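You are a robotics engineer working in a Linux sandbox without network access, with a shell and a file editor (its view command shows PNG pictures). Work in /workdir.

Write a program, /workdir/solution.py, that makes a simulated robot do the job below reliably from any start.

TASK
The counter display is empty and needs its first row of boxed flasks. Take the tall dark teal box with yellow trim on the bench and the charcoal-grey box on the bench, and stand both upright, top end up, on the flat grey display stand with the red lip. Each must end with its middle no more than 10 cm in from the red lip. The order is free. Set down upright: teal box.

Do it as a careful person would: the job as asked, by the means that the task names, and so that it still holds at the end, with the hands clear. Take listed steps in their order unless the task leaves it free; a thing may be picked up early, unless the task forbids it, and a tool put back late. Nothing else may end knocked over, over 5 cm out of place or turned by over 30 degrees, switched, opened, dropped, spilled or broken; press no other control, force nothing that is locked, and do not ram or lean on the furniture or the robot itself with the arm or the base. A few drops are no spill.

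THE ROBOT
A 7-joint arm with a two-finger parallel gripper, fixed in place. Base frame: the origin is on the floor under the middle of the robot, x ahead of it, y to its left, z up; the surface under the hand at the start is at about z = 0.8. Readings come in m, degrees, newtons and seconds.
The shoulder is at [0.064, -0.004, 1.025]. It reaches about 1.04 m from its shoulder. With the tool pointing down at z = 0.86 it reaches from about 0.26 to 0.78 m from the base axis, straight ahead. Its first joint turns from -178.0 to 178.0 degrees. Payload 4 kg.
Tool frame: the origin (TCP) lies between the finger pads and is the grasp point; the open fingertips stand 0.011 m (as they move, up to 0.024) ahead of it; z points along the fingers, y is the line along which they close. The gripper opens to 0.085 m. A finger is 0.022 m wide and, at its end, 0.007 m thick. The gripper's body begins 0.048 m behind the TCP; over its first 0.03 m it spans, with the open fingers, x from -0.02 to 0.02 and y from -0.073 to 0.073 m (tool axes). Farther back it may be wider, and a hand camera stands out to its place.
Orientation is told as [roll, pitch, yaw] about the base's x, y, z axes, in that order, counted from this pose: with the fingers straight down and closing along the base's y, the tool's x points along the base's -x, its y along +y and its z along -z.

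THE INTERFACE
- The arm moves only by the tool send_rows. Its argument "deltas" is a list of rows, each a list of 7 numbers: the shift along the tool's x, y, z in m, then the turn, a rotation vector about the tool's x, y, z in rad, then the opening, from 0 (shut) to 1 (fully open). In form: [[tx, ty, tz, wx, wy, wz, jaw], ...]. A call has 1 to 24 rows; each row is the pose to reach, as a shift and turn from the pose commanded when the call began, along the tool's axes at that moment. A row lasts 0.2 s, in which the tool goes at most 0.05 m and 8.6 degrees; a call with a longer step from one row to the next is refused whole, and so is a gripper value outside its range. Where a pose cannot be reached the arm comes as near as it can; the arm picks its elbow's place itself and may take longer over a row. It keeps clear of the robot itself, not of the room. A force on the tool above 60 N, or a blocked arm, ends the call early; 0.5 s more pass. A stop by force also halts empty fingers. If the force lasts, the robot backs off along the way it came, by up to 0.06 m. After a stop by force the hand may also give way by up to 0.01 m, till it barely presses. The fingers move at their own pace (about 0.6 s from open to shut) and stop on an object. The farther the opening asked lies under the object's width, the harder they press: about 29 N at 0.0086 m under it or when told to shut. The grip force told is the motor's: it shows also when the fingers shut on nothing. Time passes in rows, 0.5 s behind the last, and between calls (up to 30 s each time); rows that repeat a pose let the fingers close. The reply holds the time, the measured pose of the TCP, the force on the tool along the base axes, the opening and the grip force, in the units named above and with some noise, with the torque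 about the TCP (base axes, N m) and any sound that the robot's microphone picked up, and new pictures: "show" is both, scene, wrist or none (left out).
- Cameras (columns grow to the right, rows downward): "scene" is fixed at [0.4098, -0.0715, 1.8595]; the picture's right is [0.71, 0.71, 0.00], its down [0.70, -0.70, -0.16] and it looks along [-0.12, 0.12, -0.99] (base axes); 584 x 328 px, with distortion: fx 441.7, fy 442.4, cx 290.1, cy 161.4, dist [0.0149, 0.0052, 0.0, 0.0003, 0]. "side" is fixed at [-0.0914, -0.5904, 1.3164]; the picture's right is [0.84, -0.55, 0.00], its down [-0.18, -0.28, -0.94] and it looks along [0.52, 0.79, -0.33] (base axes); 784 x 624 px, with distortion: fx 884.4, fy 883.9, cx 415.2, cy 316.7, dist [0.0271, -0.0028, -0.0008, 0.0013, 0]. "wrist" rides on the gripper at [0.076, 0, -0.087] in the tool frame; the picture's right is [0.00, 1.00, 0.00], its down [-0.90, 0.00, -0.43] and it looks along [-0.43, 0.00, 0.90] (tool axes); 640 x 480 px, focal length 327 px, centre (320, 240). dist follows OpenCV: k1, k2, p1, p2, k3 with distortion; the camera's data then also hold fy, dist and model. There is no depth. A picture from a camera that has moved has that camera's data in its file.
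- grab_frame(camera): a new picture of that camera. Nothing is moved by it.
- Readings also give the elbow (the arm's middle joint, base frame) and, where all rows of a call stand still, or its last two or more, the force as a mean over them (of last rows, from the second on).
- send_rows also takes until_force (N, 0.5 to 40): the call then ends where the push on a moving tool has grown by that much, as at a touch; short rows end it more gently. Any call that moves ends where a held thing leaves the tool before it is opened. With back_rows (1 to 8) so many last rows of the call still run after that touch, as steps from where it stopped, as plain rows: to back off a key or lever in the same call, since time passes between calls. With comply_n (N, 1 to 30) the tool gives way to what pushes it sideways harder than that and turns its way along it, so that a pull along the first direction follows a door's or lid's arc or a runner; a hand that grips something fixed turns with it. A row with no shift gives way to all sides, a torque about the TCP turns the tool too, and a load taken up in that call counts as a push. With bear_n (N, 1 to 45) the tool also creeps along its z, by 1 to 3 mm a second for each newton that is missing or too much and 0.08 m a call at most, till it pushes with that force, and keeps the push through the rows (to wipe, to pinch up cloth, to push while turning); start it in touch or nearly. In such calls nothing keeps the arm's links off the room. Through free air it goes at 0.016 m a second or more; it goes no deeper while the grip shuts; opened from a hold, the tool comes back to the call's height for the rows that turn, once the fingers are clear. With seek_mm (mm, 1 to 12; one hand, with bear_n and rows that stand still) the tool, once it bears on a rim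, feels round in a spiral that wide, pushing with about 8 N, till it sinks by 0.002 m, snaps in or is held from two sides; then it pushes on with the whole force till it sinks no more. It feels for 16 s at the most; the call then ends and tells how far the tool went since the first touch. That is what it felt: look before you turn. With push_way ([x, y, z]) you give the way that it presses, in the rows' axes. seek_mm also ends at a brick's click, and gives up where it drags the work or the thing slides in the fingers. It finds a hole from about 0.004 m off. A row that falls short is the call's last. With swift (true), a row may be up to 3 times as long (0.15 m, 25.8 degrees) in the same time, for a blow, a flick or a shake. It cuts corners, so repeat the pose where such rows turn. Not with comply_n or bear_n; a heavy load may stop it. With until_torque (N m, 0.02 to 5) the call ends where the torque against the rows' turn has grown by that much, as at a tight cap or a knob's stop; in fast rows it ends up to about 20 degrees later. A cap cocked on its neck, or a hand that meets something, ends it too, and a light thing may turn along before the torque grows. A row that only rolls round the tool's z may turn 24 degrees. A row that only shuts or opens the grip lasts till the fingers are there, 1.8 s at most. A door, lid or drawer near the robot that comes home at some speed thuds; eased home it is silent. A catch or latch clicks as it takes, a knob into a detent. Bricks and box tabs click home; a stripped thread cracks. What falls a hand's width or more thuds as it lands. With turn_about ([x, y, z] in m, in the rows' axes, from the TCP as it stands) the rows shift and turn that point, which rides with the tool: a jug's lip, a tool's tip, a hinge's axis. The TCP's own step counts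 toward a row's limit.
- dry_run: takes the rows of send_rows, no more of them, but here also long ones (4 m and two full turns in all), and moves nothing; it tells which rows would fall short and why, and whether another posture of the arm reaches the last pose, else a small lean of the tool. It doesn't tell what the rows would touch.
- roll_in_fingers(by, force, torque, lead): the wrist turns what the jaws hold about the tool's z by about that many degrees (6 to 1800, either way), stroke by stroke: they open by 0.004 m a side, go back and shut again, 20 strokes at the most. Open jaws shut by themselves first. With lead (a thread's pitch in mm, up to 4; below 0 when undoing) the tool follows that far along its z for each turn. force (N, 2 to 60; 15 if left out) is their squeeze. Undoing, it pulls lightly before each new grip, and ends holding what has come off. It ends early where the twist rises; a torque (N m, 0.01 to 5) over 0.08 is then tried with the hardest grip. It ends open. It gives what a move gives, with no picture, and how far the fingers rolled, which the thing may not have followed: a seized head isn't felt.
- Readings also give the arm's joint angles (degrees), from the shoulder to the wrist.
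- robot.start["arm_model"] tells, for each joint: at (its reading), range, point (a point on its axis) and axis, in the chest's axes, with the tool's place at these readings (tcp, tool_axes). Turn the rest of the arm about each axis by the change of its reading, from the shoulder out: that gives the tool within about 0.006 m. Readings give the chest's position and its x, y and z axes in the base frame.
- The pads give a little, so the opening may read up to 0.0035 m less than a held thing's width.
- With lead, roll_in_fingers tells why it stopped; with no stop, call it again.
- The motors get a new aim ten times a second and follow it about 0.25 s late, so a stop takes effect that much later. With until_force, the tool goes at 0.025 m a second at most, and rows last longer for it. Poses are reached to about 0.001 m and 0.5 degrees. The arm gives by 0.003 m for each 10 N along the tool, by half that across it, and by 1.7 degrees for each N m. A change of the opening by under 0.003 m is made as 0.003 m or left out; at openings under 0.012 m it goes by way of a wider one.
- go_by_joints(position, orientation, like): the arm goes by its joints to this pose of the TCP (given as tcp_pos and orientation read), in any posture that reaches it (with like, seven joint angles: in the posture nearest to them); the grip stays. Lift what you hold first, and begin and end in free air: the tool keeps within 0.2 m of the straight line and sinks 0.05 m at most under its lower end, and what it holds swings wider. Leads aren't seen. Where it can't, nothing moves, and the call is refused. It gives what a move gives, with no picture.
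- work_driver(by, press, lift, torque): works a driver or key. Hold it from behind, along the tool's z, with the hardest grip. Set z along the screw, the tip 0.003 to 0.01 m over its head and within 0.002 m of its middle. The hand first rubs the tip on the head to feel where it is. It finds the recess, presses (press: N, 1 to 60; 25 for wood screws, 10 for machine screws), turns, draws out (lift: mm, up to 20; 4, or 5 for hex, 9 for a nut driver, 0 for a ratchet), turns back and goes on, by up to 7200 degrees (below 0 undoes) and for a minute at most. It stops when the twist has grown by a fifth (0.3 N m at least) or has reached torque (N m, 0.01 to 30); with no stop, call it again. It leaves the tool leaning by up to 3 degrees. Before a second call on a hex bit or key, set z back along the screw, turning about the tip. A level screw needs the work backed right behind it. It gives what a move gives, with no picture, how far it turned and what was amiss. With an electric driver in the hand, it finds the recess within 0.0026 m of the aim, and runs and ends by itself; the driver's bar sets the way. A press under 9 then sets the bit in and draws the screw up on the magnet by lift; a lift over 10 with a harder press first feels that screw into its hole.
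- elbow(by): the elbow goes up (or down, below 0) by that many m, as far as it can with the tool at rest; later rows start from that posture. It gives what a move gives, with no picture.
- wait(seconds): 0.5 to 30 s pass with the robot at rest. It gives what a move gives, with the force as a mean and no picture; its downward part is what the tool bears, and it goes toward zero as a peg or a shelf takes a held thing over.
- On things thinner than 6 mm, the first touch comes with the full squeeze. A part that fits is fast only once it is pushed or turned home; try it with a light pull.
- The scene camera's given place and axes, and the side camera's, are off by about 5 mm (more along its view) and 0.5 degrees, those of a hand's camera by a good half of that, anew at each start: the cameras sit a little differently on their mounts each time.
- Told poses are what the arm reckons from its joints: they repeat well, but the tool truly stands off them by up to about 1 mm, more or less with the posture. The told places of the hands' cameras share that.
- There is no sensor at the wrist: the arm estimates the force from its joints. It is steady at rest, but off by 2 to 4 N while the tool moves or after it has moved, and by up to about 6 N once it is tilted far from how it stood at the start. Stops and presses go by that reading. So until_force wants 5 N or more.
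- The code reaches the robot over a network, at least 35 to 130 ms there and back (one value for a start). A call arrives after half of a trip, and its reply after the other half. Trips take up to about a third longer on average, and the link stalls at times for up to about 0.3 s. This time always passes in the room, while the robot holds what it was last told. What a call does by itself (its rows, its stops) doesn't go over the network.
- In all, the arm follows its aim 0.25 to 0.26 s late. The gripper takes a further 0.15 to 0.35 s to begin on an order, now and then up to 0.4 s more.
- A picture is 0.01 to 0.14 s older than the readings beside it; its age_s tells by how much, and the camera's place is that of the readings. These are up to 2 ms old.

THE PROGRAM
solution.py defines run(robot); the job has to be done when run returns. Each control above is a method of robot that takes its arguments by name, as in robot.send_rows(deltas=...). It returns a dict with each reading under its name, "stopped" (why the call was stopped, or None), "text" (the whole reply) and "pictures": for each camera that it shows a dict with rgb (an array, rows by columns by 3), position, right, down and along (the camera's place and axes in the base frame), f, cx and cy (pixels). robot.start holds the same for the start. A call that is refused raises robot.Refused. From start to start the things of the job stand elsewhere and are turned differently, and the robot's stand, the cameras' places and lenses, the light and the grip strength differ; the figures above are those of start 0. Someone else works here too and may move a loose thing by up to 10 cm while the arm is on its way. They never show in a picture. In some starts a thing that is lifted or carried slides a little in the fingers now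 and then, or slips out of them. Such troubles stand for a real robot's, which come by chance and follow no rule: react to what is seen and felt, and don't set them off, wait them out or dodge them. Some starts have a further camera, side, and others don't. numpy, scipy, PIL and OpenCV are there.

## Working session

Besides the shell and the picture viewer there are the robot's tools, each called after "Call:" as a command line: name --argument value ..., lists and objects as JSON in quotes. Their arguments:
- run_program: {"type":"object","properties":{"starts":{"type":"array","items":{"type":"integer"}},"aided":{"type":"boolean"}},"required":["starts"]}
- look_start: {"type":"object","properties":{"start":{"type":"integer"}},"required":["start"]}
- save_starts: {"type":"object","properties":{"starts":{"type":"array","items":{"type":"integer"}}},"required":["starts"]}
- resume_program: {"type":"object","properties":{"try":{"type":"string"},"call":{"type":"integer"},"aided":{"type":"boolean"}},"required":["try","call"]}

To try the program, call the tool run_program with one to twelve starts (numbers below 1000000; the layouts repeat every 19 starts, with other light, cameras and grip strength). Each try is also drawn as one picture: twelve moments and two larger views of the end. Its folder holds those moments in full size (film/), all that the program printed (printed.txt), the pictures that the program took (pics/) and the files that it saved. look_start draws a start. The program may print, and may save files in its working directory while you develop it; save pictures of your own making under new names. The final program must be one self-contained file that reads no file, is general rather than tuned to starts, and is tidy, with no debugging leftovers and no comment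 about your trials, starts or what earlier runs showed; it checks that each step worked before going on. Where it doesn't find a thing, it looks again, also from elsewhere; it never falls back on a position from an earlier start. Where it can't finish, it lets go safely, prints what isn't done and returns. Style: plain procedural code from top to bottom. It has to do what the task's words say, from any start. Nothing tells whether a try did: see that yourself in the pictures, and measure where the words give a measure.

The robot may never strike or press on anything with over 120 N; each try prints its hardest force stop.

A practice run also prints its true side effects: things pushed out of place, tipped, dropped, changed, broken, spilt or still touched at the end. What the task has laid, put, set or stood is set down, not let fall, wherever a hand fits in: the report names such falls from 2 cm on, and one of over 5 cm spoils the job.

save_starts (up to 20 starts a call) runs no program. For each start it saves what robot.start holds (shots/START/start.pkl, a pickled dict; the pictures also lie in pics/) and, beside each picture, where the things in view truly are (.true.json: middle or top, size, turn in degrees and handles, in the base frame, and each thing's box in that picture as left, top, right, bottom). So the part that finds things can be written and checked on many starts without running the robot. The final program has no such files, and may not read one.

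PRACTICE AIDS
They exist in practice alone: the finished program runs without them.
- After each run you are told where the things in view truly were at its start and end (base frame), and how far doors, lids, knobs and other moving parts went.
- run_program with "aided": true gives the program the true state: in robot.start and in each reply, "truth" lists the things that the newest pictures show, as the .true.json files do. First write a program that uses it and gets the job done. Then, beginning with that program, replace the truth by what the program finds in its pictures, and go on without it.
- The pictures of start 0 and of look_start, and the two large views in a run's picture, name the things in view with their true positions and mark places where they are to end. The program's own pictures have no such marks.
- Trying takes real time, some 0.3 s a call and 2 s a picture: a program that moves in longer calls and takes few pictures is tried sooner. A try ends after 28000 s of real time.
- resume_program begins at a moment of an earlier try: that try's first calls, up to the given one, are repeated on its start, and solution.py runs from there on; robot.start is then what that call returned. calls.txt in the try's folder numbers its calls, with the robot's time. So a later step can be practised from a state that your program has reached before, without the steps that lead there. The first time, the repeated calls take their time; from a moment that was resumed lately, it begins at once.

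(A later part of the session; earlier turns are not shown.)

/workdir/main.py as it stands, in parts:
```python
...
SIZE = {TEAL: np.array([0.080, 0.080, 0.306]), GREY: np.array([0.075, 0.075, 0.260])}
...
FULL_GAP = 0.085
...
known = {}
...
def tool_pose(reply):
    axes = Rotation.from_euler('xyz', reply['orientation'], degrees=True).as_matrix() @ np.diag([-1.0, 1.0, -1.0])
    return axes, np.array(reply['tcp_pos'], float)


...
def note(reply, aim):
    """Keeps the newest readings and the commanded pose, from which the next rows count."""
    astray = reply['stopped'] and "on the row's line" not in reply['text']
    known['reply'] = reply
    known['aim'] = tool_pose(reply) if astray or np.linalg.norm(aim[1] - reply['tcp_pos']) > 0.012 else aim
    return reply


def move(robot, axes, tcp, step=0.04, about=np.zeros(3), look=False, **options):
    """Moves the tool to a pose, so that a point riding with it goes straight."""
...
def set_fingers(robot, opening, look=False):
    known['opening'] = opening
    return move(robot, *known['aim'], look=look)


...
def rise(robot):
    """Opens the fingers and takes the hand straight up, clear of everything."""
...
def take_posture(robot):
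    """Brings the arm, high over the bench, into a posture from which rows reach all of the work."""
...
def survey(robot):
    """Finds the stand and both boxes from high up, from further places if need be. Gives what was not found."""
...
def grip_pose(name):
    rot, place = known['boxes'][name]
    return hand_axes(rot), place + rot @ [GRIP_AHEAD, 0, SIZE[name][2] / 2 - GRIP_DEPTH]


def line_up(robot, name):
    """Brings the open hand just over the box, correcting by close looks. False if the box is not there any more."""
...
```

```bash
cd /workdir && cat dev_tail.py && cat rep.py && cat wm.py && ls runs
```

```text
# ---- development harness ----
import pickle
_run = run
_LOG, _OUT = [], []
np.set_printoptions(precision=4, suppress=True)
def _wrap(name, show):
    inner = globals()[name]
    def outer(*a, **k):
        r = inner(*a, **k)
        _OUT.append('  %s: %s' % (name, show(r, *a)))
        return r
    globals()[name] = outer
_note = note
def note(reply, aim):
    import inspect
    tag = '/'.join([f.function for f in inspect.stack()[1:7] if f.function not in ('move', 'outer', '_run', 'run', 'shelve', 'set_fingers', 'move_box')][:1])
    T = {t['name']: t for t in reply.get('truth') or []}
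    if reply.get('pictures'):
        _LOG.append(dict(reply, tag=tag))
    extra = [l[:70] for l in reply['text'].split('\n') if l.startswith(('stopped', 'heard'))]
    _OUT.append(' '.join(map(str, [len(_LOG) - 1 if reply.get('pictures') else '-', tag, reply['time_s'], reply['tcp_pos'], 'F', reply['wrist_force'], reply['finger_gap'], reply['grip_force'], extra or '',
        [(T[n]['centre'], T[n]['tilt']) for n in ('flask box', 'sipper box') if n in T] if reply.get('pictures') and T else ''])).replace(', ', ','))
    return _note(reply, aim)
_wrap('calibrate', lambda r, *a: '%.2f %s' % r)
_wrap('find_stand', lambda r, *a: '%.2f %.1f %s' % (r[0], heading_of(r[1]), r[2]))
_wrap('find_box', lambda r, *a: '%s %.2f %.1f lean %.0f %s' % (a[1], r[0], heading_of(r[1]), lean_of(r[1]), r[2]))
_wrap('refine_box', lambda r, *a: '%.2f %.1f %s' % (r[2], heading_of(r[0]), r[1]))
_wrap('held_top', lambda r, *a: '%.2f lean %.1f' % (r[2], lean_of(r[0])))
_wrap('check_hold', lambda r, robot, h: '%s slid %.1f swung %.1f foot %s' % (r, 1000 * h['slid'], h['swung'], to_stand(held_pose(h)[1])))
_wrap('shelve', lambda r, *a: a[1])
def run(robot):
    try:
        _run(robot)
    finally:
        pickle.dump(_LOG, open('log.pkl', 'wb'))
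        open('out.txt', 'w').write('\n'.join(_OUT) + '\n')
import sys,glob,re
for f in sorted(glob.glob('runs/%s_*/out.txt'%sys.argv[1])):
    L=open(f).read().split('\n'); ev=[]; prev=None
    for i,l in enumerate(L):
        m=re.match(r'  check_hold: (\w+) slid (\S+) swung (\S+) foot \[(.*)\]',l)
        if m and (m[1]=='False' or (m[2],m[3])!=(prev or ('0.0','0.0'))):
            x=list(map(float,m[4].split())); ev.append('%s s%s w%s @x%.0f z%.0f'%('' if m[1]=='True' else 'LOST',m[2],m[3],1000*x[0],1000*x[2]))
        if m: prev=(m[2],m[3])
        if l.startswith('  shelve'): ev.append('|'+l[10:14]+'|'); prev=None
        m=re.match(r'\d+ (carry|set_down) (\S+) \S+ F \S+ \S+ (\S+)',l)
        if m and float(m[3])<4: ev.append('F0')
        if 'thud' in l: ev.append('THUD')
    g=lambda k,j:[float(l.split()[j]) for l in L if l.startswith('  '+k)] or [9]
    print(f[5:-8],'teal %.2f grey %.2f ref %.2f held %.2f'%(min(g('find_box: teal',3)),min(g('find_box: grey',3)),min(g('refine_box',1)),min(g('held_top',1))),' '.join(ev))
import pickle,sys,numpy as np,cv2
L=pickle.load(open(sys.argv[1]+'/log.pkl','rb')); cam=sys.argv[2]; W=int(sys.argv[3]); nc=int(sys.argv[4])
sel=list(map(int,sys.argv[5:]))
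ims=[]
for i,d in enumerate(L):
    if cam not in d['pictures'] or (sel and i not in sel): continue
    im=d['pictures'][cam]['rgb'][:,:,::-1]
    im=cv2.resize(im,(W,int(W*im.shape[0]/im.shape[1])),interpolation=cv2.INTER_AREA).copy()
    im=(255*(im/255)**0.75).astype(np.uint8)
    cv2.putText(im,f"{i} {d['tag']} {d['time_s']}",(5,22),0,0.7,(0,255,255),2)
    ims.append(im)
while len(ims)%nc: ims.append(ims[0]*0)
cv2.imwrite('v/a.png',np.vstack([np.hstack(ims[i:i+nc]) for i in range(0,len(ims),nc)]))
002_start2
003_start0
003_start1
003_start10
003_start11
003_start12
003_start3
003_start4
003_start5
003_start6
003_start7
003_start8
003_start9
004_start1
004_start10
004_start13
004_start14
004_start15
004_start16
004_start17
004_start18
004_start5
004_start6
004_start9
005_start100
005_start101
005_start102
005_start103
005_start104
005_start105
005_start106
005_start95
005_start96
005_start97
005_start98
005_start99
006_start107
006_start108
006_start109
006_start110
006_start111
006_start112
006_start113
007_start0
007_start5
008_start1
008_start10
008_start16
008_start20
008_start21
008_start22
008_start23
008_start24
008_start25
008_start26
008_start6
008_start9
009_start11
009_start16
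009_start17
009_start18
009_start2
009_start41
009_start47
009_start8
```

```bash
cd /workdir && sed -n 285,335p main.py; cat dev_poses.py; cat t10.py; cat data.py
```

```text
def likeness(views, name, rot, place):
    """How well the colours on the faces of a box in this pose suit the named box (up to 1)."""
    colours = face_colours(views, SIZE[name], rot, place)
    if len(colours) < 20:
        return 0.0
    hue = (colours - colours[:, :1]) / (colours.sum(1, keepdims=True) + 0.1)
    teal = ((hue[:, 1] > 0.025) & (hue[:, 2] < 2.5 * hue[:, 1]) & (hue[:, 2] > 0) & (colours.mean(1) < 0.7)).mean()
    grey = ((np.abs(hue).max(1) < 0.05) & (hue[:, 1] < 0.025) & (colours.mean(1) < 0.7)).mean()
    return min(1.0, teal / 0.4) if name == TEAL else min(1.0, grey / 0.55) * max(0.0, 1 - teal / 0.4)


def footing(views, foot):
    """The share of the ground round a place that some view shows as light bench or deck."""
    ring = foot + turn('z', np.arange(0, 360, 15)) @ [0.07, 0, 0]
    pixels = [project(view, ring) for view in views]
    return np.max([pick(view['free'], at) * (pick(view['img'], at).mean(1) > 0.75)
                   for view, at in zip(views, pixels)], 0).mean()


def find_box(views, name):
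    """Looks for the named box standing upright anywhere in reach. Gives a score (up to 1), its axes and its middle."""
    size = SIZE[name]
    places = grid(np.arange(0.2, 0.95, 0.008), span(0.6, 0.008), [0.0])
    places[:, 2] = floor_height(places) + size[2] / 2
    core = places[:, None] + grid([-0.3, 0.3], [-0.3, 0.3], [-0.2, 0.15, 0.5]) * size
    seen, dark = np.zeros(len(places)), np.zeros(len(places))
    for view in views:
        pixels = project(view, core)
        free = pick(view['free'], pixels)
        seen += free.sum(1)
        dark += (free * (pick(view['img'], pixels).mean(2) < 0.75)).sum(1)
    places = places[(seen >= 12) & (dark >= 0.5 * seen)]
    rots = turn('z', np.arange(-45, 45, 7.5))
    places, rots = np.repeat(places, len(rots), 0), np.tile(rots, (len(places), 1, 1))
    rough = contrast(views, block_edges(size, 0.025), rots, places, 0.006)
    edges, results = block_edges(size, 0.004), [(0.0, np.eye(3), np.zeros(3))]
    while len(results) < 25 and rough.max(initial=0) > 0.2:
        best = rough.argmax()
        rough[np.linalg.norm(places - places[best], axis=1) < 0.02] = 0
        rot, place, share = fit(views, edges, rots[best], places[best], [0.01, 0.01, 0.002, 0, 0, 6], (8, 6, 4, 3, 2))
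        score = share * likeness(views, name, rot, place) * min(1, footing(views, place - UP * size[2] / 2) / 0.6)
        results.append((score * min(1, contrast(views, edges, rot[None], place[None], 0.004)[0] / 0.7), rot, place))
    return max(results, key=lambda result: result[0])


def refine_box(view, name, rot, place):
    """Finds an upright box exactly, in a close view from above, near where it was seen before."""
    edges = block_edges(SIZE[name], 0.003)
    changes = grid(span(0.018, 0.002), span(0.018, 0.002), [0], span(9, 3))


def _run(robot):
    known.clear()
    known.update(opening=FULL_GAP, mount=(0.0, np.zeros(3)), boxes={})
    note(robot.start, tool_pose(robot.start))
    take_posture(robot)
    survey(robot)
    rng = np.random.default_rng(int(1e4 * robot.start['tcp_pos'][0]))
    for name in SIZE:
        def sample():
            for k in range(13):
                pitch = 0 if k == 0 else rng.uniform(-25, 25) if k % 2 else rng.normal(0, 2)
                dx = 0.004 if k == 0 else rng.uniform(-0.008, 0.036) if k % 4 in (2, 3) else rng.normal(0.004, 0.002)
                depth = 0.021 if k == 0 else rng.uniform(-0.004, 0.019 - 0.0005 * abs(pitch))
                T = {t['name']: t for t in known['reply']['truth']}
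                t = T.get('flask box' if name == TEAL else 'sipper box')
                if t:
                    rot, top = squared(turn('z', t['yaw'])), np.array(t['centre']) + UP * SIZE[name][2] / 2
                axes, tcp = hand_axes(rot @ turn('y', pitch)), top + rot @ [dx, 0, -depth]
                if move(robot, axes, np.r_[tcp[:2], top[2] + 0.035])['stopped']: continue
                if not move(robot, axes, tcp, 0.02)['stopped']:
                    set_fingers(robot, SIZE[name][1] - SQUEEZE, look=True)
                    _LOG[-1]['info'] = (name, k, rot, top)
                    truth = known['reply']['truth']
                set_fingers(robot, FULL_GAP)
                move(robot, axes, np.r_[tcp[:2], top[2] + 0.035], 0.03)
                known['reply']['truth'] = truth
        if line_up(robot, name):
            sample()
        rise(robot)
import time,sys
from see import *
from data import logs
np.set_printoptions(precision=1,suppress=True)
E=[]
for n,L,T in logs('runs/00[34]_*/log.pkl'):
    calibrate([d for d in L if d['tag']=='survey'])
    for i,d in enumerate(L):
        TT={t['name']:t for t in d['truth']}
        A,tcp=tool_pose(d)
        if d['tag']=='grip':
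            name,tn=(TEAL,'flask box') if d['finger_gap']>0.0765 else (GREY,'sipper box')
            if tn not in TT: rel=None; continue
            h=np.degrees(np.arctan2(A[0,1],-A[1,1])); size=SIZE[name].copy()
            top=TT[tn]['centre']+UP*size[2]/2
            size[1]=d['finger_gap']+(0.0 if name==TEAL else -0.001); size[1]=min(size[1],0.0808); rel=(A.T@turn('z',h),A.T@(top-tcp)); v=make_view(d)
            r,p,s=held_top(v,size,turn('z',h),top,tcp)
            front=p+r[:,0]*size[0]*0.4
            size[1]*=(v['pos']-top)[2]/(v['pos']-front)[2]
        if d['tag'] in('grip','lift','carry','rise','cross','lost') and d['grip_force']>3 and rel and tn in TT:
            t0=time.time()
            r,p,s=held_top(make_view(d),size,A@rel[0],tcp+A@rel[1],tcp); p=p-r[:,2]*size[2]/2
            t=TT[tn]; e=1000*(p-t['centre']); tilt=np.degrees(np.arccos(min(1,r[2,2])))
            E.append([*e,tilt-t['tilt'],s,name==TEAL])
            if abs(e[2])>3 or abs(e).max()>7 or s<0.6 or t['tilt']>4: print(n,i,d['tag'],name,e,'tilt %.1f'%tilt,t['tilt'],'%.2f'%s,'slid %.0f'%(1000*(tcp+A@rel[1]-t['centre'])[2]-500*size[2]),'w %.1f'%(1000*size[1]),'%.2f'%(time.time()-t0))
E=np.array(E); np.set_printoptions(precision=2)
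for k in (0,1): print(len(E),np.median(E[E[:,5]==k],0),np.std(E[E[:,5]==k],0))
import pickle,glob,numpy as np
def logs(pat='runs/00[3456]_*/log.pkl'):
    for f in sorted(glob.glob(pat)):
        L=pickle.load(open(f,'rb'))
        T={}
        for d in L:
            if d['tag'] in('start','survey'):
                for t in d['truth']: T.setdefault(t['name'],t)
        yield f[5:-8],L,T
```

```bash
cd /workdir && python rep.py 007; python rep.py 008; ls runs/009_start17 runs/008_start10; cat runs/009_start17/out.txt | head -60
```

```text
007_start0 teal 0.50 grey 0.61 ref 0.52 held 0.75 |teal| |grey|
007_start5 teal 0.51 grey 0.70 ref 0.80 held 0.75 |teal| |grey|
008_start1 teal 0.58 grey 0.72 ref 0.76 held 0.75 |teal|  s23.2 w-0.0 @x67 z22 |grey|
008_start10 teal 0.34 grey 0.17 ref 0.72 held 0.68  s4.9 w-0.0 @x-69 z7 |teal|  s-3.1 w-16.5 @x-62 z22  s-2.0 w-21.9 @x-36 z21 |grey|
008_start16 teal 0.45 grey 0.66 ref 0.75 held 0.66  s13.8 w-0.0 @x-101 z1 |teal|  s14.8 w-0.0 @x-99 z-0 |teal| |teal| |grey|
008_start20 teal 0.53 grey 0.57 ref 0.77 held 0.79 |teal| |grey|
008_start21 teal 0.55 grey 0.73 ref 0.75 held 0.79  s13.9 w0.0 @x-72 z0 |teal|  s4.2 w0.0 @x69 z42 |teal| |grey|
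008_start22 teal 0.45 grey 0.81 ref 0.81 held 0.82  s5.6 w0.0 @x67 z39 |teal|  s21.2 w0.0 @x70 z24 |grey|
008_start23 teal 0.41 grey 0.52 ref 0.76 held 0.71 |teal|  s-2.6 w-0.0 @x68 z47 |grey|
008_start24 teal 0.48 grey 0.72 ref 0.78 held 0.78  s12.7 w-0.0 @x-104 z-0 |teal|  s5.9 w-0.0 @x68 z39 |teal|  s7.0 w-0.0 @x69 z38 |grey|
008_start25 teal 0.77 grey 0.76 ref 0.70 held 0.71  s3.5 w-0.0 @x68 z42 |teal| |grey|
008_start26 teal 0.71 grey 0.66 ref 0.64 held 0.73  s7.2 w-0.0 @x67 z38 |teal| |grey|
008_start6 teal 0.77 grey 0.71 ref 0.77 held 0.78 |teal|  s10.2 w-0.0 @x-102 z1 |grey| |grey|
008_start9 teal 0.51 grey 0.74 ref 0.80 held 0.69  s6.2 w-2.7 @x81 z39 |teal| |grey|
runs/008_start10:
calls.txt
film
film.png
log.pkl
out.txt
pics
printed.txt
solution.py

runs/009_start17:
calls.txt
film
film.png
log.pkl
out.txt
pics
printed.txt
solution.py
0 <module> 0.0 [0.3767,-0.0066,1.2074] F [0.0,0.0,0.0] 0.0853 0.1  [([0.43,0.2,0.953],0),([0.328,-0.092,0.93],0)]
- take_posture 1.0 [0.3769,-0.0075,1.2511] F [-2.0,-0.1,-0.7] 0.0853 0.0  
- take_posture 7.9 [0.3605,-0.1199,1.3305] F [-2.7,3.2,-1.3] 0.0853 0.0  
1 survey 8.8 [0.3603,-0.1198,1.3306] F [-2.9,3.2,-1.8] 0.0853 0.0  [([0.43,0.2,0.953],0),([0.328,-0.092,0.93],0)]
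2 survey 11.1 [0.5497,0.0801,1.3298] F [-2.9,0.8,-2.8] 0.0853 0.1  [([0.43,0.2,0.953],0),([0.328,-0.092,0.93],0)]
3 survey 13.3 [0.3591,0.2404,1.33] F [-0.6,0.0,-2.5] 0.0853 0.0  [([0.43,0.2,0.953],0),([0.328,-0.092,0.93],0)]
  calibrate: 0.86 [ 0.0031  0.0006 -0.0007]
  find_stand: 0.95 0.0 [0.532 0.104 0.8  ]
  find_box: teal box 0.81 0.2 lean 0 [0.4292 0.202  0.9526]
  find_box: grey box 0.89 -15.3 lean 0 [ 0.3288 -0.0912  0.9265]
4 line_up 18.6 [0.4333,0.202,1.2247] F [-1.3,1.4,-3.0] 0.0853 0.0  [([0.43,0.2,0.953],0),([0.328,-0.092,0.93],0)]
  refine_box: 0.77 0.4 [0.4297 0.2013 0.9523]
5 line_up 20.1 [0.4339,0.2012,1.135] F [-1.9,1.5,-2.5] 0.0853 0.1  [([0.43,0.2,0.953],0),([0.328,-0.092,0.93],0)]
  refine_box: 0.85 0.3 [0.4295 0.2008 0.9532]
- sample 21.0 [0.4336,0.1998,1.1412] F [-1.7,1.6,-3.4] 0.0853 0.1  
- sample 22.1 [0.4337,0.2009,1.0849] F [-0.5,1.4,-2.3] 0.0853 0.0  
6 sample 24.0 [0.434,0.2004,1.0856] F [-0.1,2.2,0.5] 0.0788 43.6  [([0.43,0.2,0.953],0),([0.328,-0.092,0.93],0)]
- sample 24.9 [0.4336,0.2,1.0846] F [-0.9,1.9,-1.5] 0.0853 0.0  
- sample 26.0 [0.4341,0.1994,1.1411] F [-1.1,2.2,-3.4] 0.0853 0.1  
- sample 27.1 [0.4356,0.1998,1.1411] F [-0.4,2.1,-1.0] 0.0853 0.1  
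- sample 28.3 [0.4358,0.1999,1.0964] F [-1.6,1.8,-0.3] 0.0853 0.1  
7 sample 30.1 [0.4358,0.2003,1.0984] F [-1.4,1.6,2.7] 0.0793 43.9  [([0.43,0.2,0.953],0),([0.328,-0.092,0.93],0)]
- sample 31.1 [0.4356,0.2002,1.0968] F [-0.8,1.7,-0.4] 0.0853 0.0  
- sample 32.0 [0.4351,0.2,1.1414] F [-2.7,0.4,-3.1] 0.0853 0.1  
- sample 33.0 [0.4531,0.2,1.141] F [-0.9,0.3,-1.5] 0.0853 0.1  
- sample 34.1 [0.4532,0.2003,1.0983] F [-1.5,0.9,-1.4] 0.0853 0.0  
8 sample 35.9 [0.453,0.2003,1.0989] F [-3.0,1.3,1.5] 0.0793 44.8  [([0.43,0.2,0.953],0),([0.328,-0.092,0.93],0)]
- sample 37.1 [0.4531,0.1997,1.0982] F [-2.4,0.8,-1.6] 0.0853 0.1  
- sample 38.0 [0.4529,0.1999,1.1412] F [-1.2,0.7,-3.8] 0.0853 0.0  
- sample 39.4 [0.4538,0.1995,1.1414] F [-1.6,0.0,-0.7] 0.0853 0.1  
- sample 40.3 [0.4536,0.1998,1.1017] F [0.1,1.1,-0.1] 0.0853 0.1  
9 sample 42.4 [0.4535,0.2,1.1024] F [0.2,0.7,-0.3] 0.0793 43.5  [([0.43,0.2,0.953],0),([0.328,-0.092,0.93],0)]
- sample 43.5 [0.4536,0.2,1.1024] F [0.3,0.8,-0.5] 0.0853 0.1  
- sample 44.5 [0.4536,0.1997,1.1411] F [-0.4,0.6,-1.0] 0.0853 0.0  
- sample 45.8 [0.4327,0.1997,1.1414] F [-0.5,0.8,-3.9] 0.0853 0.0  
- sample 46.8 [0.4332,0.2002,1.1035] F [-1.4,0.7,-2.5] 0.0853 0.0  
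10 sample 48.6 [0.4324,0.2001,1.1037] F [-1.5,1.1,-0.2] 0.0793 43.6  [([0.43,0.2,0.953],0),([0.328,-0.092,0.93],0)]
- sample 49.8 [0.4326,0.2,1.1025] F [-2.1,1.4,-2.0] 0.0853 0.1  
- sample 50.7 [0.4323,0.1994,1.1415] F [-2.1,0.7,-3.2] 0.0853 0.1  
- sample 52.0 [0.4333,0.2003,1.141] F [-2.4,2.0,-3.1] 0.0853 0.0  
- sample 53.2 [0.4331,0.1999,1.0988] F [-3.2,1.5,-3.1] 0.0853 0.1  
11 sample 55.0 [0.4332,0.2004,1.0993] F [-4.1,1.8,-2.9] 0.0793 43.4  [([0.43,0.2,0.953],0),([0.328,-0.092,0.93],0)]
- sample 56.0 [0.4332,0.2004,1.0993] F [-3.7,1.5,-3.2] 0.0853 0.1  
- sample 56.9 [0.4334,0.2,1.1409] F [-2.4,0.9,-5.2] 0.0853 0.0  
- sample 58.3 [0.4584,0.2002,1.1411] F [-2.4,2.1,-2.2] 0.0853 0.1  
- sample 59.4 [0.4583,0.1996,1.0895] F [-2.7,1.2,-1.8] 0.0853 0.1  
12 sample 61.3 [0.4583,0.2002,1.0902] F [-2.7,2.0,0.8] 0.0788 42.5  [([0.43,0.2,0.953],0),([0.328,-0.092,0.93],0)]
- sample 62.6 [0.458,0.1997,1.0893] F [-1.5,1.0,-2.2] 0.0853 0.0  
- sample 63.6 [0.4578,0.1999,1.141] F [-2.4,2.2,-4.2] 0.0853 0.0  
- sample 64.5 [0.4537,0.1999,1.141] F [-2.1,0.3,-2.9] 0.0853 0.0  
- sample 65.5 [0.4533,0.1995,1.1059] F [-2.9,0.2,-1.6] 0.0853 0.0  
13 sample 67.3 [0.4537,0.1999,1.1064] F [-3.0,0.1,-2.1] 0.0796 43.9  [([0.43,0.2,0.953],0),([0.328,-0.092,0.93],0)]
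- sample 68.5 [0.4537,0.1999,1.1064] F [-3.0,-0.3,-2.4] 0.0853 0.0  
- sample 69.4 [0.4532,0.2002,1.1412] F [-2.7,1.4,-4.1] 0.0853 0.0  
- sample 70.3 [0.4297,0.1996,1.1412] F [-0.3,1.5,-1.7] 0.0853 0.1  
- sample 71.5 [0.4295,0.2002,1.0933] F [-2.5,1.9,-2.2] 0.0853 0.0  
14 sample 73.3 [0.4292,0.2001,1.0942] F [-2.9,2.4,-2.5] 0.0793 43.4  [([0.43,0.2,0.953],0),([0.328,-0.092,0.93],0)]
- sample 74.5 [0.4293,0.1999,1.0929] F [-2.7,2.0,-3.1] 0.0853 0.0  
- sample 75.4 [0.4297,0.1998,1.1408] F [-0.2,1.4,-4.4] 0.0853 0.0  
- sample 76.7 [0.4291,0.2003,1.1414] F [-1.6,0.4,-3.6] 0.0853 0.1  
```

```bash
cd /workdir && cat > t15.py <<'E'
import glob,re
for f in sorted(glob.glob('runs/00[789]_*/out.txt')):
    T=[];G=[];cr=False
    for l in open(f):
        m=re.match(r'\d+ (grip|sample) (\S+) \S+ F \S+ (\S+) (\S+)',l)
        if m:
            g,F=float(m[3]),float(m[4])
            if F>3: (T if g>0.077 else G).append((g,F))
        if 'crack' in l: cr=True
    print(f[5:-8],'teal',T[:1],'grey',G[:4],'CRACK' if cr else '')
E
python t15.py; grep -n crack runs/*/out.txt runs/*/printed.txt runs/*/calls.txt | head; grep -n -B3 -A3 crack runs/009_start17/out.txt
```

```text
007_start0 teal [(0.0788, 22.7)] grey [(0.0732, 22.5)] 
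007_start5 teal [(0.0788, 23.8)] grey [(0.072, 16.7)] 
008_start1 teal [(0.0788, 37.9)] grey [(0.072, 29.7)] 
008_start10 teal [(0.0788, 31.4)] grey [(0.0721, 21.7)] 
008_start16 teal [(0.0789, 27.4)] grey [(0.0729, 26.4)] 
008_start20 teal [(0.0792, 23.9)] grey [(0.0725, 22.2)] 
008_start21 teal [(0.0787, 25.8)] grey [(0.0716, 21.7)] 
008_start22 teal [(0.0788, 28.1)] grey [(0.0733, 21.7)] 
008_start23 teal [(0.0788, 38.6)] grey [(0.0704, 29.5)] 
008_start24 teal [(0.079, 17.5)] grey [(0.0737, 16.8)] 
008_start25 teal [(0.0787, 30.2)] grey [(0.0711, 24.4)] 
008_start26 teal [(0.0787, 41.3)] grey [(0.0707, 25.8)] 
008_start6 teal [(0.0788, 22.3)] grey [(0.0731, 22.2), (0.0728, 18.7)] 
008_start9 teal [(0.0792, 20.6)] grey [(0.0731, 20.1)] 
009_start11 teal [(0.0788, 43.5)] grey [(0.0696, 19.6), (0.0692, 20.3), (0.0692, 20.3), (0.0692, 20.3)] 
009_start16 teal [(0.0789, 28.5)] grey [(0.0729, 27.0), (0.0729, 25.2), (0.0729, 24.9), (0.0729, 24.6)] 
009_start17 teal [(0.0788, 43.6)] grey [(0.0689, 15.7), (0.0689, 15.4), (0.0684, 17.9), (0.0684, 19.0)] CRACK
009_start18 teal [(0.0788, 23.8)] grey [(0.0733, 24.0), (0.0729, 23.2), (0.0729, 23.3), (0.0729, 23.7)] 
009_start2 teal [(0.0788, 24.0)] grey [(0.0732, 22.8), (0.0732, 23.2), (0.0732, 22.8), (0.0732, 23.4)] 
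009_start41 teal [(0.0788, 22.1)] grey [(0.0731, 19.2), (0.0731, 19.5), (0.0731, 16.8), (0.0731, 17.0)] 
009_start47 teal [(0.0788, 41.7)] grey [(0.0695, 21.8), (0.0695, 19.6), (0.0695, 20.2), (0.0699, 19.5)] 
009_start8 teal [(0.0788, 41.0)] grey [(0.0697, 25.3), (0.0699, 22.2), (0.0699, 23.8), (0.0699, 23.1)] 
runs/009_start17/out.txt:87:21 sample 108.9 [0.3314,-0.0932,1.04] F [-3.5,1.0,0.1] 0.0689 15.7 ['heard: crack'] [([0.431,0.2,0.953],0),([0.328,-0.092,0.93],0)]
84-  refine_box: 0.71 -15.0 [ 0.3284 -0.0915  0.9279]
85-- sample 105.5 [0.3315,-0.0931,1.0959] F [-1.8,-0.4,-3.8] 0.0853 0.0  
86-- sample 106.6 [0.3315,-0.0931,1.0389] F [-2.9,0.4,-2.1] 0.0853 0.1  
87:21 sample 108.9 [0.3314,-0.0932,1.04] F [-3.5,1.0,0.1] 0.0689 15.7 ['heard: crack'] [([0.431,0.2,0.953],0),([0.328,-0.092,0.93],0)]
88-- sample 110.0 [0.3308,-0.0928,1.0387] F [-2.8,0.8,-2.0] 0.0853 0.0  
89-- sample 111.0 [0.332,-0.0932,1.0955] F [-2.3,-0.3,-2.4] 0.0853 0.0  
90-- sample 111.7 [0.3329,-0.0941,1.0952] F [-1.8,0.5,-2.5] 0.0853 0.1  
```

```bash
cd /workdir && sed -n 331,378p main.py; cat runs/009_start17/calls.txt | head -12; cat runs/009_start17/printed.txt | tail
```

```text
def refine_box(view, name, rot, place):
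    """Finds an upright box exactly, in a close view from above, near where it was seen before."""
    edges = block_edges(SIZE[name], 0.003)
    changes = grid(span(0.018, 0.002), span(0.018, 0.002), [0], span(9, 3))
    rots, places = rot @ turn('z', changes[:, 3]), place + changes[:, :3]
    best = (contrast([view], edges[::2], rots, places, 0.002) - 2 * np.linalg.norm(changes[:, :2], axis=1)).argmax()
    return fit([view], edges, rots[best], places[best], [0.005, 0.005, 0.003, 0, 0, 3], (6, 4, 3, 2, 2))


def held_top(view, size, rot, top, pivot):
    """Finds the top face of a held box, which may have slid down or swung about the pads since it was in this pose."""
    edges = block_edges(size * [1, 1, 0], 0.001)
    edges = edges[(edges[:, 1, 2] + edges[:, 2, 2] > 0) & (np.abs(edges[:, 0, :2]).min(1) < size[1] / 2 - 0.002)]
    edges[:, 2], edges[:, 1] = edges[:, 1] + edges[:, 2] - 2 * UP, UP
    changes = grid(span(0.005, 0.001), [0], np.arange(-0.034, 0.003, 0.001), span(28, 2))
    rots = rot @ turn('y', changes[:, 3])
    offsets = rot.T @ (top - pivot) + changes[:, :3]
    score = contrast([view], edges[::3], rots, pivot + np.einsum('hij,hj->hi', rots, offsets), 0.0008)
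    best = (score - np.abs(changes) @ [8, 0, 1, 0.003]).argmax()
    edges[:, 0] += offsets[best]
    rot, pivot, share = fit([view], edges, rots[best], pivot, [0.003, 0.001, 0.005, 0, 8, 1], (4, 3, 3, 2, 2))
    return rot, pivot + rot @ offsets[best], share


def heading_of(rot):
    return np.degrees(np.arctan2(rot[1, 0], rot[0, 0]))


def lean_of(rot):
    return np.degrees(np.arccos(min(1.0, rot[2, 2])))


def squared(rot):
    """Upright axes along a box's sides, with x as nearly toward the stand as may be."""
    ahead = heading_of(known['stand'][0])
    return turn('z', ahead + (heading_of(rot) - ahead + 45) % 90 - 45)


def hand_axes(rot):
    """The tool's axes for a box with these axes: leaning so that the camera looks straight down on it."""
    return rot @ turn('y', -HAND_TILT) @ np.diag([1.0, -1.0, -1.0])


def note(reply, aim):
    """Keeps the newest readings and the commanded pose, from which the next rows count."""
    astray = reply['stopped'] and "on the row's line" not in reply['text']
    known['reply'] = reply
1 1.0 s send_rows
2 7.9 s go_by_joints
3 8.8 s send_rows
4 11.1 s send_rows
5 13.3 s send_rows
6 18.6 s send_rows
7 20.1 s send_rows
8 21.0 s send_rows
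9 22.1 s send_rows
10 24.0 s send_rows
11 24.9 s send_rows
12 26.0 s send_rows
```

```bash
cd /workdir && cat > dev_force.py <<'E'


def _run(robot):
    known.clear()
    known.update(opening=FULL_GAP, mount=(0.0, np.zeros(3)), boxes={})
    note(robot.start, tool_pose(robot.start))
    take_posture(robot)
    survey(robot)
    for name in SIZE:
        if line_up(robot, name):
            axes, tcp = grip_pose(name)
            move(robot, axes, tcp, 0.01)
            w = SIZE[name][1]
            for seq in ([1], [2], [3], [4], [5], [1, 4], [2, 5], [3, 6], [4, 7]):
                s = []
                for u in seq:
                    r = set_fingers(robot, w - u / 1000)
                    s.append((u, r['finger_gap'], r['grip_force']))
                    r = robot.wait(seconds=1)
                    s.append((r['finger_gap'], r['grip_force']))
                print(name, s, 'crack' in r['text'])
                set_fingers(robot, FULL_GAP)
        rise(robot)
E
cat main.py dev_tail.py dev_force.py > solution.py; python - <<'E'
import pickle,glob
for f in sorted(glob.glob('/workdir/runs/00[34]_*/log.pkl')):
    L=pickle.load(open(f,'rb'))
    g=[(d['finger_gap'],d['grip_force']) for d in L if d['tag']=='grip']
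    print(f[14:-8],g,any('crack' in d['text'] for d in L))
E
```

```text
003_start0 [(0.0828, 28.1), (0.0732, 26.6)] False
003_start1 [(0.082, 32.6), (0.0725, 33.8)] False
003_start10 [(0.0815, 33.8), (0.0724, 28.7)] False
003_start11 [(0.0818, 41.6), (0.0692, 24.2)] False
003_start12 [(0.0815, 33.1), (0.0728, 27.6)] False
003_start3 [(0.0816, 38.8), (0.0708, 32.0)] False
003_start4 [(0.082, 30.9), (0.0732, 33.5)] False
003_start5 [(0.0825, 28.0)] False
003_start6 [(0.0819, 31.2), (0.0735, 26.8)] False
003_start7 [(0.0804, 30.9), (0.0716, 29.4)] False
003_start8 [(0.0824, 37.7), (0.0697, 29.4)] False
003_start9 [(0.083, 19.9), (0.0734, 19.2)] False
004_start1 [(0.0813, 35.4), (0.0725, 24.5)] False
004_start10 [(0.0805, 32.9), (0.0724, 24.8)] False
004_start13 [(0.0804, 33.0), (0.0732, 30.1)] False
004_start14 [(0.0809, 28.0), (0.0732, 24.5)] False
004_start15 [(0.0803, 35.2), (0.0707, 21.5)] False
004_start16 [(0.0821, 27.6), (0.0821, 28.2), (0.0731, 26.5), (0.0729, 27.0)] False
004_start17 [(0.0803, 38.4), (0.0681, 12.6)] False
004_start18 [(0.0808, 21.9), (0.0733, 23.1)] False
004_start5 [(0.0805, 26.4), (0.0795, 29.4), (0.0808, 27.1), (0.0725, 17.5)] False
004_start6 [(0.0815, 29.5), (0.0819, 30.7), (0.0815, 30.4), (0.0731, 23.8)] False
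004_start9 [(0.0823, 20.1), (0.0823, 18.3), (0.0734, 19.0), (0.0731, 19.9)] False
```

Call:
run_program --starts '[17,24,5,1]' --aided true

```text
start 17: the program ran to its end; ended at 125 s after 83 calls; force stops 0; side effects: upper box broken; picture: runs/010_start17/film.png
truly, at the start (base frame, m): flask box middle [0.43, 0.2, 0.953], turned -90.0 degrees; front of the counter display stand top [0.583, 0.1, 0.821], turned 0.0 degrees; sipper box middle [0.328, -0.092, 0.93], turned -15.0 degrees; middle front flask box lid middle [0.426, 0.2, 1.106], turned to -0.0 degrees (shut 0.0, open 170.0)
truly, at the end (base frame, m): flask box middle [0.431, 0.2, 0.953], turned -90.0 degrees; front of the counter display stand top [0.583, 0.1, 0.821], turned 0.0 degrees; sipper box middle [0.329, -0.092, 0.93], turned -15.0 degrees; middle front flask box lid middle [0.427, 0.2, 1.106], turned to -0.0 degrees (shut 0.0, open 170.0)
truly, parts that move: middle front flask box lid turns from 0 (shut) to 170 (open) degrees: -0 at the start, -0 to -0 on the way, -0 at the end; kitchen scale tare button slides from 0 (shut) to 2 (open) mm: -0 at the start, -0 to -0 on the way, -0 at the end
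teal box [(1, 0.0796, 2.0), (0.0796, 2.0)] False
teal box [(2, 0.0788, 40.2), (0.0796, 4.7)] False
teal box [(3, 0.0793, 11.9), (0.0793, 11.5)] False
teal box [(4, 0.0788, 14.2), (0.0788, 14.8)] False
teal box [(5, 0.0788, 24.7), (0.0788, 25.3)] False
teal box [(1, 0.0796, 1.9), (0.0796, 1.8), (4, 0.0788, 14.2), (0.0788, 13.7)] False
teal box [(2, 0.0793, 4.7), (0.0796, 4.4), (5, 0.0788, 22.2), (0.0788, 22.5)] False
teal box [(3, 0.0793, 10.0), (0.0793, 10.4), (6, 0.0788, 27.9), (0.0788, 27.8)] False
teal box [(4, 0.0788, 14.6), (0.0788, 14.4), (7, 0.0788, 33.6), (0.0788, 27.1)] False
grey box [(1, 0.0749, 1.6), (0.0749, 1.5)] False
grey box [(2, 0.0715, 36.1), (0.0744, 0.1)] False
grey box [(3, 0.0723, 0.0), (0.0723, 0.0)] False
grey box [(4, 0.0712, 0.0), (0.0712, 0.0)] False
grey box [(5, 0.0705, 0.8), (0.0705, 0.7)] False
grey box [(1, 0.0744, 0.0), (0.0744, 0.0), (4, 0.0712, 0.0), (0.0712, 0.0)] False
grey box [(2, 0.0733, 0.0), (0.0733, 0.3), (5, 0.0705, 0.6), (0.0705, 0.5)] False
grey box [(3, 0.0723, 0.0), (0.0723, 0.2), (6, 0.0655, 27.3), (0.0689, 0.1)] False
grey box [(4, 0.0707, 0.1), (0.0707, 0.1), (7, 0.0681, 0.2), (0.0681, 0.1)] False

start 24: the program ran to its end; ended at 130 s after 83 calls; force stops 0; side effects: none; picture: runs/010_start24/film.png
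truly, at the start (base frame, m): flask box middle [0.48, 0.2, 0.953], turned -90.0 degrees; front of the counter display stand top [0.633, 0.1, 0.821], turned 0.0 degrees; sipper box middle [0.37, -0.176, 0.93], turned 170.0 degrees; middle front flask box lid middle [0.476, 0.2, 1.106], turned to -0.0 degrees (shut 0.0, open 170.0); kitchen scale tare button middle [0.594, -0.3, 0.819], slid to -0.0 (shut 0.0, open 0.002); kitchen scale middle [0.68, -0.245, 0.809], turned -90.0 degrees
truly, at the end (base frame, m): flask box middle [0.481, 0.2, 0.953], turned -90.0 degrees; front of the counter display stand top [0.633, 0.1, 0.821], turned 0.0 degrees; sipper box middle [0.37, -0.176, 0.93], turned 170.0 degrees; middle front flask box lid middle [0.477, 0.2, 1.106], turned to -0.0 degrees (shut 0.0, open 170.0)
truly, parts that move: middle front flask box lid turns from 0 (shut) to 170 (open) degrees: -0 at the start, -0 to -0 on the way, -0 at the end; kitchen scale tare button slides from 0 (shut) to 2 (open) mm: -0 at the start, -0 to -0 on the way, -0 at the end
teal box [(1, 0.0802, 1.8), (0.0802, 0.9)] False
teal box [(2, 0.0794, 2.5), (0.0794, 3.0)] False
teal box [(3, 0.0794, 4.2), (0.0794, 3.5)] False
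teal box [(4, 0.0794, 5.7), (0.0794, 6.4)] False
teal box [(5, 0.0794, 8.3), (0.079, 8.4)] False
teal box [(1, 0.0802, 1.5), (0.0802, 0.9), (4, 0.0794, 8.1), (0.0794, 7.6)] False
teal box [(2, 0.0794, 2.8), (0.0794, 2.1), (5, 0.079, 9.5), (0.079, 9.3)] False
teal box [(3, 0.0794, 4.6), (0.0794, 4.2), (6, 0.079, 9.9), (0.079, 9.4)] False
teal box [(4, 0.0794, 6.5), (0.0794, 5.5), (7, 0.079, 11.5), (0.079, 11.5)] False
grey box [(1, 0.0749, 1.1), (0.0749, 0.9)] False
grey box [(2, 0.0749, 2.5), (0.0749, 2.7)] False
grey box [(3, 0.0745, 4.3), (0.0745, 3.7)] False
grey box [(4, 0.0745, 6.1), (0.0745, 5.4)] False
grey box [(5, 0.0741, 8.3), (0.0741, 8.4)] False
grey box [(1, 0.0749, 1.9), (0.0749, 1.9), (4, 0.0741, 7.3), (0.0741, 8.0)] False
grey box [(2, 0.0745, 3.0), (0.0745, 3.1), (5, 0.0741, 9.8), (0.0741, 9.3)] False
grey box [(3, 0.0745, 5.3), (0.0745, 5.3), (6, 0.0741, 11.7), (0.0741, 11.4)] False
grey box [(4, 0.0745, 6.0), (0.0745, 6.2), (7, 0.0741, 12.3), (0.0741, 11.3)] False

start 5: the program ran to its end; ended at 125 s after 83 calls; force stops 0; side effects: none; picture: runs/010_start5/film.png
truly, at the start (base frame, m): flask box middle [0.48, 0.2, 0.953], turned -90.0 degrees; front of the counter display stand top [0.633, 0.1, 0.821], turned 0.0 degrees; sipper box middle [0.37, -0.176, 0.93], turned 170.0 degrees; middle front flask box lid middle [0.476, 0.2, 1.106], turned to -0.0 degrees (shut 0.0, open 170.0); flask cap middle [0.765, 0.375, 1.069], turned -90.0 degrees; steel flask middle [0.765, 0.375, 0.939], turned -90.0 degrees; counter display stand middle [0.72, 0.1, 0.836], turned -90.0 degrees
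truly, at the end (base frame, m): flask box middle [0.481, 0.2, 0.953], turned -90.0 degrees; front of the counter display stand top [0.633, 0.1, 0.821], turned 0.0 degrees; sipper box middle [0.37, -0.177, 0.93], turned 170.0 degrees; middle front flask box lid middle [0.477, 0.2, 1.106], turned to -0.0 degrees (shut 0.0, open 170.0)
truly, parts that move: middle front flask box lid turns from 0 (shut) to 170 (open) degrees: -0 at the start, -0 to -0 on the way, -0 at the end; kitchen scale tare button slides from 0 (shut) to 2 (open) mm: -0 at the start, -0 to -0 on the way, -0 at the end
teal box [(1, 0.0795, 1.4), (0.0795, 1.3)] False
teal box [(2, 0.0795, 3.6), (0.0795, 3.6)] False
teal box [(3, 0.0793, 4.9), (0.0793, 5.1)] False
teal box [(4, 0.0793, 8.3), (0.0793, 8.3)] False
teal box [(5, 0.0793, 9.3), (0.0793, 10.1)] False
teal box [(1, 0.08, 1.1), (0.08, 1.9), (4, 0.0793, 9.0), (0.0793, 9.4)] False
teal box [(2, 0.0795, 3.6), (0.0795, 3.4), (5, 0.0793, 9.9), (0.0793, 10.4)] False
teal box [(3, 0.0793, 4.8), (0.0793, 4.9), (6, 0.0788, 12.5), (0.0788, 13.1)] False
teal box [(4, 0.0793, 7.4), (0.0793, 6.8), (7, 0.0788, 16.3), (0.0788, 16.5)] False
grey box [(1, 0.0747, 1.6), (0.0747, 1.7)] False
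grey box [(2, 0.0745, 3.5), (0.0745, 3.5)] False
grey box [(3, 0.0745, 5.0), (0.0745, 5.4)] False
grey box [(4, 0.074, 8.2), (0.074, 8.4)] False
grey box [(5, 0.0735, 10.3), (0.0735, 10.1)] False
grey box [(1, 0.0747, 1.7), (0.0747, 1.3), (4, 0.074, 9.3), (0.074, 9.3)] False
grey box [(2, 0.0745, 3.2), (0.0745, 3.5), (5, 0.0735, 9.6), (0.074, 9.6)] False
grey box [(3, 0.0745, 5.9), (0.0745, 5.5), (6, 0.0735, 12.9), (0.0735, 13.0)] False
grey box [(4, 0.074, 7.8), (0.074, 7.7), (7, 0.0732, 16.1), (0.0732, 16.5)] False

start 1: the program ran to its end; ended at 128 s after 83 calls; force stops 0; side effects: none; picture: runs/010_start1/film.png
truly, at the start (base frame, m): flask box middle [0.48, 0.25, 0.953], turned -90.0 degrees; front of the counter display stand top [0.633, 0.15, 0.821], turned 0.0 degrees; sipper box middle [0.335, -0.108, 0.93], turned -177.0 degrees; kitchen scale tare button middle [0.594, -0.25, 0.819], slid to -0.0 (shut 0.0, open 0.002); toothbrush pack middle [0.6, -0.429, 0.807], turned 0.0 degrees; kitchen scale middle [0.68, -0.195, 0.809], turned -90.0 degrees
truly, at the end (base frame, m): flask box middle [0.48, 0.251, 0.953], turned -90.0 degrees; front of the counter display stand top [0.633, 0.15, 0.821], turned 0.0 degrees; sipper box middle [0.335, -0.108, 0.93], turned -177.0 degrees; middle front flask box lid middle [0.476, 0.251, 1.106], turned to -0.0 degrees (shut 0.0, open 170.0)
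truly, parts that move: kitchen scale tare button slides from 0 (shut) to 2 (open) mm: -0 at the start, -0 to -0 on the way, -0 at the end; middle front flask box lid turns from 0 (shut) to 170 (open) degrees: -0 at the start, -0 to -0 on the way, -0 at the end
teal box [(1, 0.08, 2.1), (0.08, 2.0)] False
teal box [(2, 0.0795, 4.0), (0.0795, 3.8)] False
teal box [(3, 0.0795, 6.1), (0.0795, 6.7)] False
teal box [(4, 0.0793, 10.1), (0.0793, 10.3)] False
teal box [(5, 0.0793, 15.4), (0.0793, 15.1)] False
teal box [(1, 0.08, 0.9), (0.08, 1.3), (4, 0.0793, 10.8), (0.0793, 10.9)] False
teal box [(2, 0.0795, 4.6), (0.0795, 4.2), (5, 0.0793, 16.2), (0.0793, 16.6)] False
teal box [(3, 0.0793, 6.3), (0.0793, 6.1), (6, 0.0788, 20.7), (0.0788, 20.6)] False
teal box [(4, 0.0793, 11.2), (0.0793, 11.0), (7, 0.0788, 21.3), (0.0788, 21.2)] False
grey box [(1, 0.0747, 1.6), (0.0747, 1.9)] False
grey box [(2, 0.0745, 4.0), (0.0745, 4.2)] False
grey box [(3, 0.0745, 6.8), (0.0745, 6.5)] False
grey box [(4, 0.074, 10.8), (0.074, 10.8)] False
grey box [(5, 0.0735, 15.7), (0.0735, 15.2)] False
grey box [(1, 0.0747, 1.2), (0.0747, 1.5), (4, 0.074, 11.3), (0.074, 10.9)] False
grey box [(2, 0.0745, 4.7), (0.0745, 4.7), (5, 0.0735, 15.3), (0.0735, 15.0)] False
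grey box [(3, 0.0745, 6.5), (0.0745, 6.8), (6, 0.0735, 19.2), (0.0735, 19.1)] False
grey box [(4, 0.074, 10.9), (0.074, 11.2), (7, 0.0732, 22.7), (0.0732, 23.2)] False
```

```bash
cd /workdir && cat runs/010_start17/out.txt | cut -c1-100 | sed -n 14,100p; sed -n 8,90p runs/010_start17/calls.txt | tr '\n' ';'
```

```text
  refine_box: 0.83 0.2 [0.4294 0.2008 0.9535]
- <module> 21.8 [0.4332,0.2006,1.0851] F [-2.8,0.6,-1.9] 0.0853 0.1  
- <module> 22.9 [0.4332,0.2004,1.0851] F [-2.9,0.5,-1.7] 0.0796 2.0  
- <module> 25.4 [0.4332,0.2005,1.0851] F [-2.8,0.7,-1.7] 0.0853 0.0  
- <module> 26.7 [0.4332,0.2004,1.0856] F [-3.1,0.7,0.3] 0.0788 40.2  
- <module> 29.2 [0.4338,0.2007,1.0848] F [-2.2,1.4,-1.6] 0.0853 0.0  
- <module> 30.6 [0.4336,0.2005,1.0851] F [-2.6,1.3,-0.8] 0.0793 11.9  
- <module> 33.2 [0.4337,0.2006,1.0851] F [-2.5,1.5,-1.5] 0.0853 0.1  
- <module> 34.4 [0.4336,0.2004,1.0859] F [-2.2,1.8,-1.8] 0.0788 14.2  
- <module> 36.9 [0.4335,0.2005,1.0845] F [-1.9,1.3,-1.4] 0.0853 0.1  
- <module> 38.0 [0.4332,0.2006,1.0851] F [-2.2,1.0,-0.7] 0.0788 24.7  
- <module> 40.9 [0.4329,0.2011,1.0852] F [-0.5,0.3,-2.2] 0.0853 0.0  
- <module> 42.0 [0.4329,0.2009,1.0852] F [-0.5,-0.4,-2.2] 0.0796 1.9  
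- <module> 45.3 [0.4328,0.2008,1.0855] F [-0.2,-0.6,0.1] 0.0788 14.2  
- <module> 47.9 [0.433,0.2009,1.0844] F [-0.7,0.5,-1.8] 0.0853 0.1  
- <module> 50.0 [0.4338,0.2008,1.0852] F [-1.4,-0.6,-1.4] 0.0793 4.7 ['stopped in row 1: the held th
- <module> 52.8 [0.4333,0.201,1.0861] F [-2.4,0.8,-0.4] 0.0788 22.2  
- <module> 55.5 [0.4332,0.201,1.0847] F [-1.3,1.0,-2.1] 0.0853 0.1  
- <module> 56.8 [0.4332,0.2009,1.0852] F [-1.3,1.1,-1.9] 0.0793 10.0  
- <module> 59.5 [0.4334,0.2008,1.0856] F [-1.8,1.0,-0.8] 0.0788 27.9  
- <module> 62.2 [0.4335,0.2008,1.0856] F [-1.0,0.9,-2.0] 0.0853 0.1  
- <module> 63.5 [0.4334,0.2008,1.0861] F [-1.2,1.6,-1.6] 0.0788 14.6  
- <module> 66.2 [0.4331,0.2008,1.0862] F [-1.9,0.7,2.1] 0.0788 33.6  
- <module> 68.5 [0.4335,0.2009,1.0848] F [-1.0,1.0,-1.7] 0.0853 0.0  
- rise 70.4 [0.4335,0.201,1.2206] F [-0.7,1.5,-2.3] 0.0853 0.0  
6 line_up 72.8 [0.3326,-0.0923,1.1786] F [-1.2,2.0,-2.3] 0.0853 0.1  [([0.431,0.2,0.953],0),([0.328,
  refine_box: 0.67 -14.7 [ 0.3284 -0.0915  0.9284]
7 line_up 74.3 [0.3323,-0.0921,1.0888] F [-1.1,0.0,-3.1] 0.0853 0.1  [([0.431,0.2,0.953],0),([0.328,
  refine_box: 0.52 -15.0 [ 0.3254 -0.091   0.9282]
- <module> 76.3 [0.3288,-0.0921,1.0386] F [-1.5,-0.3,-0.2] 0.0853 0.1  
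- <module> 77.4 [0.3287,-0.0922,1.0385] F [-1.7,-0.3,-0.2] 0.0749 1.6  
- <module> 80.1 [0.3287,-0.0922,1.0386] F [-1.5,0.0,-0.2] 0.0853 0.1  
- <module> 81.2 [0.3289,-0.092,1.0393] F [-0.2,0.3,-0.6] 0.0715 36.1  
- <module> 83.9 [0.329,-0.0924,1.0386] F [-1.5,0.8,-1.0] 0.0853 0.1  
- <module> 85.0 [0.329,-0.0924,1.0385] F [-1.8,0.7,-1.1] 0.0723 0.0  
- <module> 87.7 [0.329,-0.0924,1.0385] F [-1.8,0.8,-1.2] 0.0853 0.1  
- <module> 88.9 [0.329,-0.0924,1.0385] F [-1.8,0.8,-1.5] 0.0712 0.0  
- <module> 91.5 [0.329,-0.0924,1.0385] F [-1.6,0.8,-1.2] 0.0853 0.1  
- <module> 92.7 [0.3292,-0.0923,1.0387] F [-1.3,1.2,-0.6] 0.0705 0.8  
- <module> 95.4 [0.3291,-0.0923,1.0387] F [-1.9,0.9,-1.4] 0.0853 0.0  
- <module> 96.5 [0.3291,-0.0923,1.0387] F [-2.3,0.8,-1.5] 0.0744 0.0  
- <module> 99.3 [0.329,-0.0923,1.0387] F [-2.0,1.0,-1.5] 0.0712 0.0  
- <module> 102.2 [0.329,-0.0923,1.0387] F [-1.8,0.9,-1.4] 0.0853 0.0  
- <module> 103.3 [0.3291,-0.0923,1.0387] F [-2.0,1.0,-1.3] 0.0733 0.0  
- <module> 106.1 [0.3291,-0.0922,1.0388] F [-1.6,1.5,-1.1] 0.0705 0.6  
- <module> 108.8 [0.3291,-0.0922,1.0388] F [-1.8,0.9,-1.5] 0.0853 0.1  
- <module> 109.9 [0.3291,-0.0922,1.0388] F [-1.7,0.9,-1.5] 0.0723 0.0  
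- <module> 112.7 [0.3294,-0.0924,1.04] F [-2.9,1.8,1.5] 0.0655 27.3 ['heard: crack'] 
- <module> 115.4 [0.3293,-0.0921,1.0389] F [-2.4,1.2,-1.7] 0.0848 0.0  
- <module> 116.5 [0.3293,-0.0921,1.0389] F [-2.3,1.0,-1.6] 0.0707 0.1  
- <module> 119.3 [0.3293,-0.0921,1.0389] F [-1.9,1.0,-1.5] 0.0681 0.2  
- <module> 122.0 [0.3293,-0.0921,1.0389] F [-1.8,1.1,-1.6] 0.0848 0.1  
- rise 124.5 [0.3291,-0.0917,1.2202] F [-2.0,0.7,-3.2] 0.0848 0.0  
8 21.8 s send_rows;9 22.9 s send_rows;10 24.5 s wait;11 25.4 s send_rows;12 26.7 s send_rows;13 28.3 s wait;14 29.2 s send_rows;15 30.6 s send_rows;16 32.1 s wait;17 33.2 s send_rows;18 34.4 s send_rows;19 35.9 s wait;20 36.9 s send_rows;21 38.0 s send_rows;22 39.5 s wait;23 40.9 s send_rows;24 42.0 s send_rows;25 43.6 s wait;26 45.3 s send_rows;27 46.8 s wait;28 47.9 s send_rows;29 50.0 s send_rows;30 51.5 s wait;31 52.8 s send_rows;32 54.4 s wait;33 55.5 s send_rows;34 56.8 s send_rows;35 58.4 s wait;36 59.5 s send_rows;37 61.0 s wait;38 62.2 s send_rows;39 63.5 s send_rows;40 65.1 s wait;41 66.2 s send_rows;42 67.8 s wait;43 68.5 s send_rows;44 70.4 s send_rows;45 72.8 s send_rows;46 74.3 s send_rows;47 76.3 s send_rows;48 77.4 s send_rows;49 78.9 s wait;50 80.1 s send_rows;51 81.2 s send_rows;52 82.8 s wait;53 83.9 s send_rows;54 85.0 s send_rows;55 86.6 s wait;56 87.7 s send_rows;57 88.9 s send_rows;58 90.4 s wait;59 91.5 s send_rows;60 92.7 s send_rows;61 94.2 s wait;62 95.4 s send_rows;63 96.5 s send_rows;64 98.1 s wait;65 99.3 s send_rows;66 100.8 s wait;67 102.2 s send_rows;68 103.3 s send_rows;69 104.9 s wait;70 106.1 s send_rows;71 107.7 s wait;72 108.8 s send_rows;73 109.9 s send_rows;74 111.5 s wait;75 112.7 s send_rows;76 114.2 s wait;77 115.4 s send_rows;78 116.5 s send_rows;79 118.1 s wait;80 119.3 s send_rows;81 120.9 s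 wait;82 122.0 s send_rows;83 124.5 s send_rows;
```

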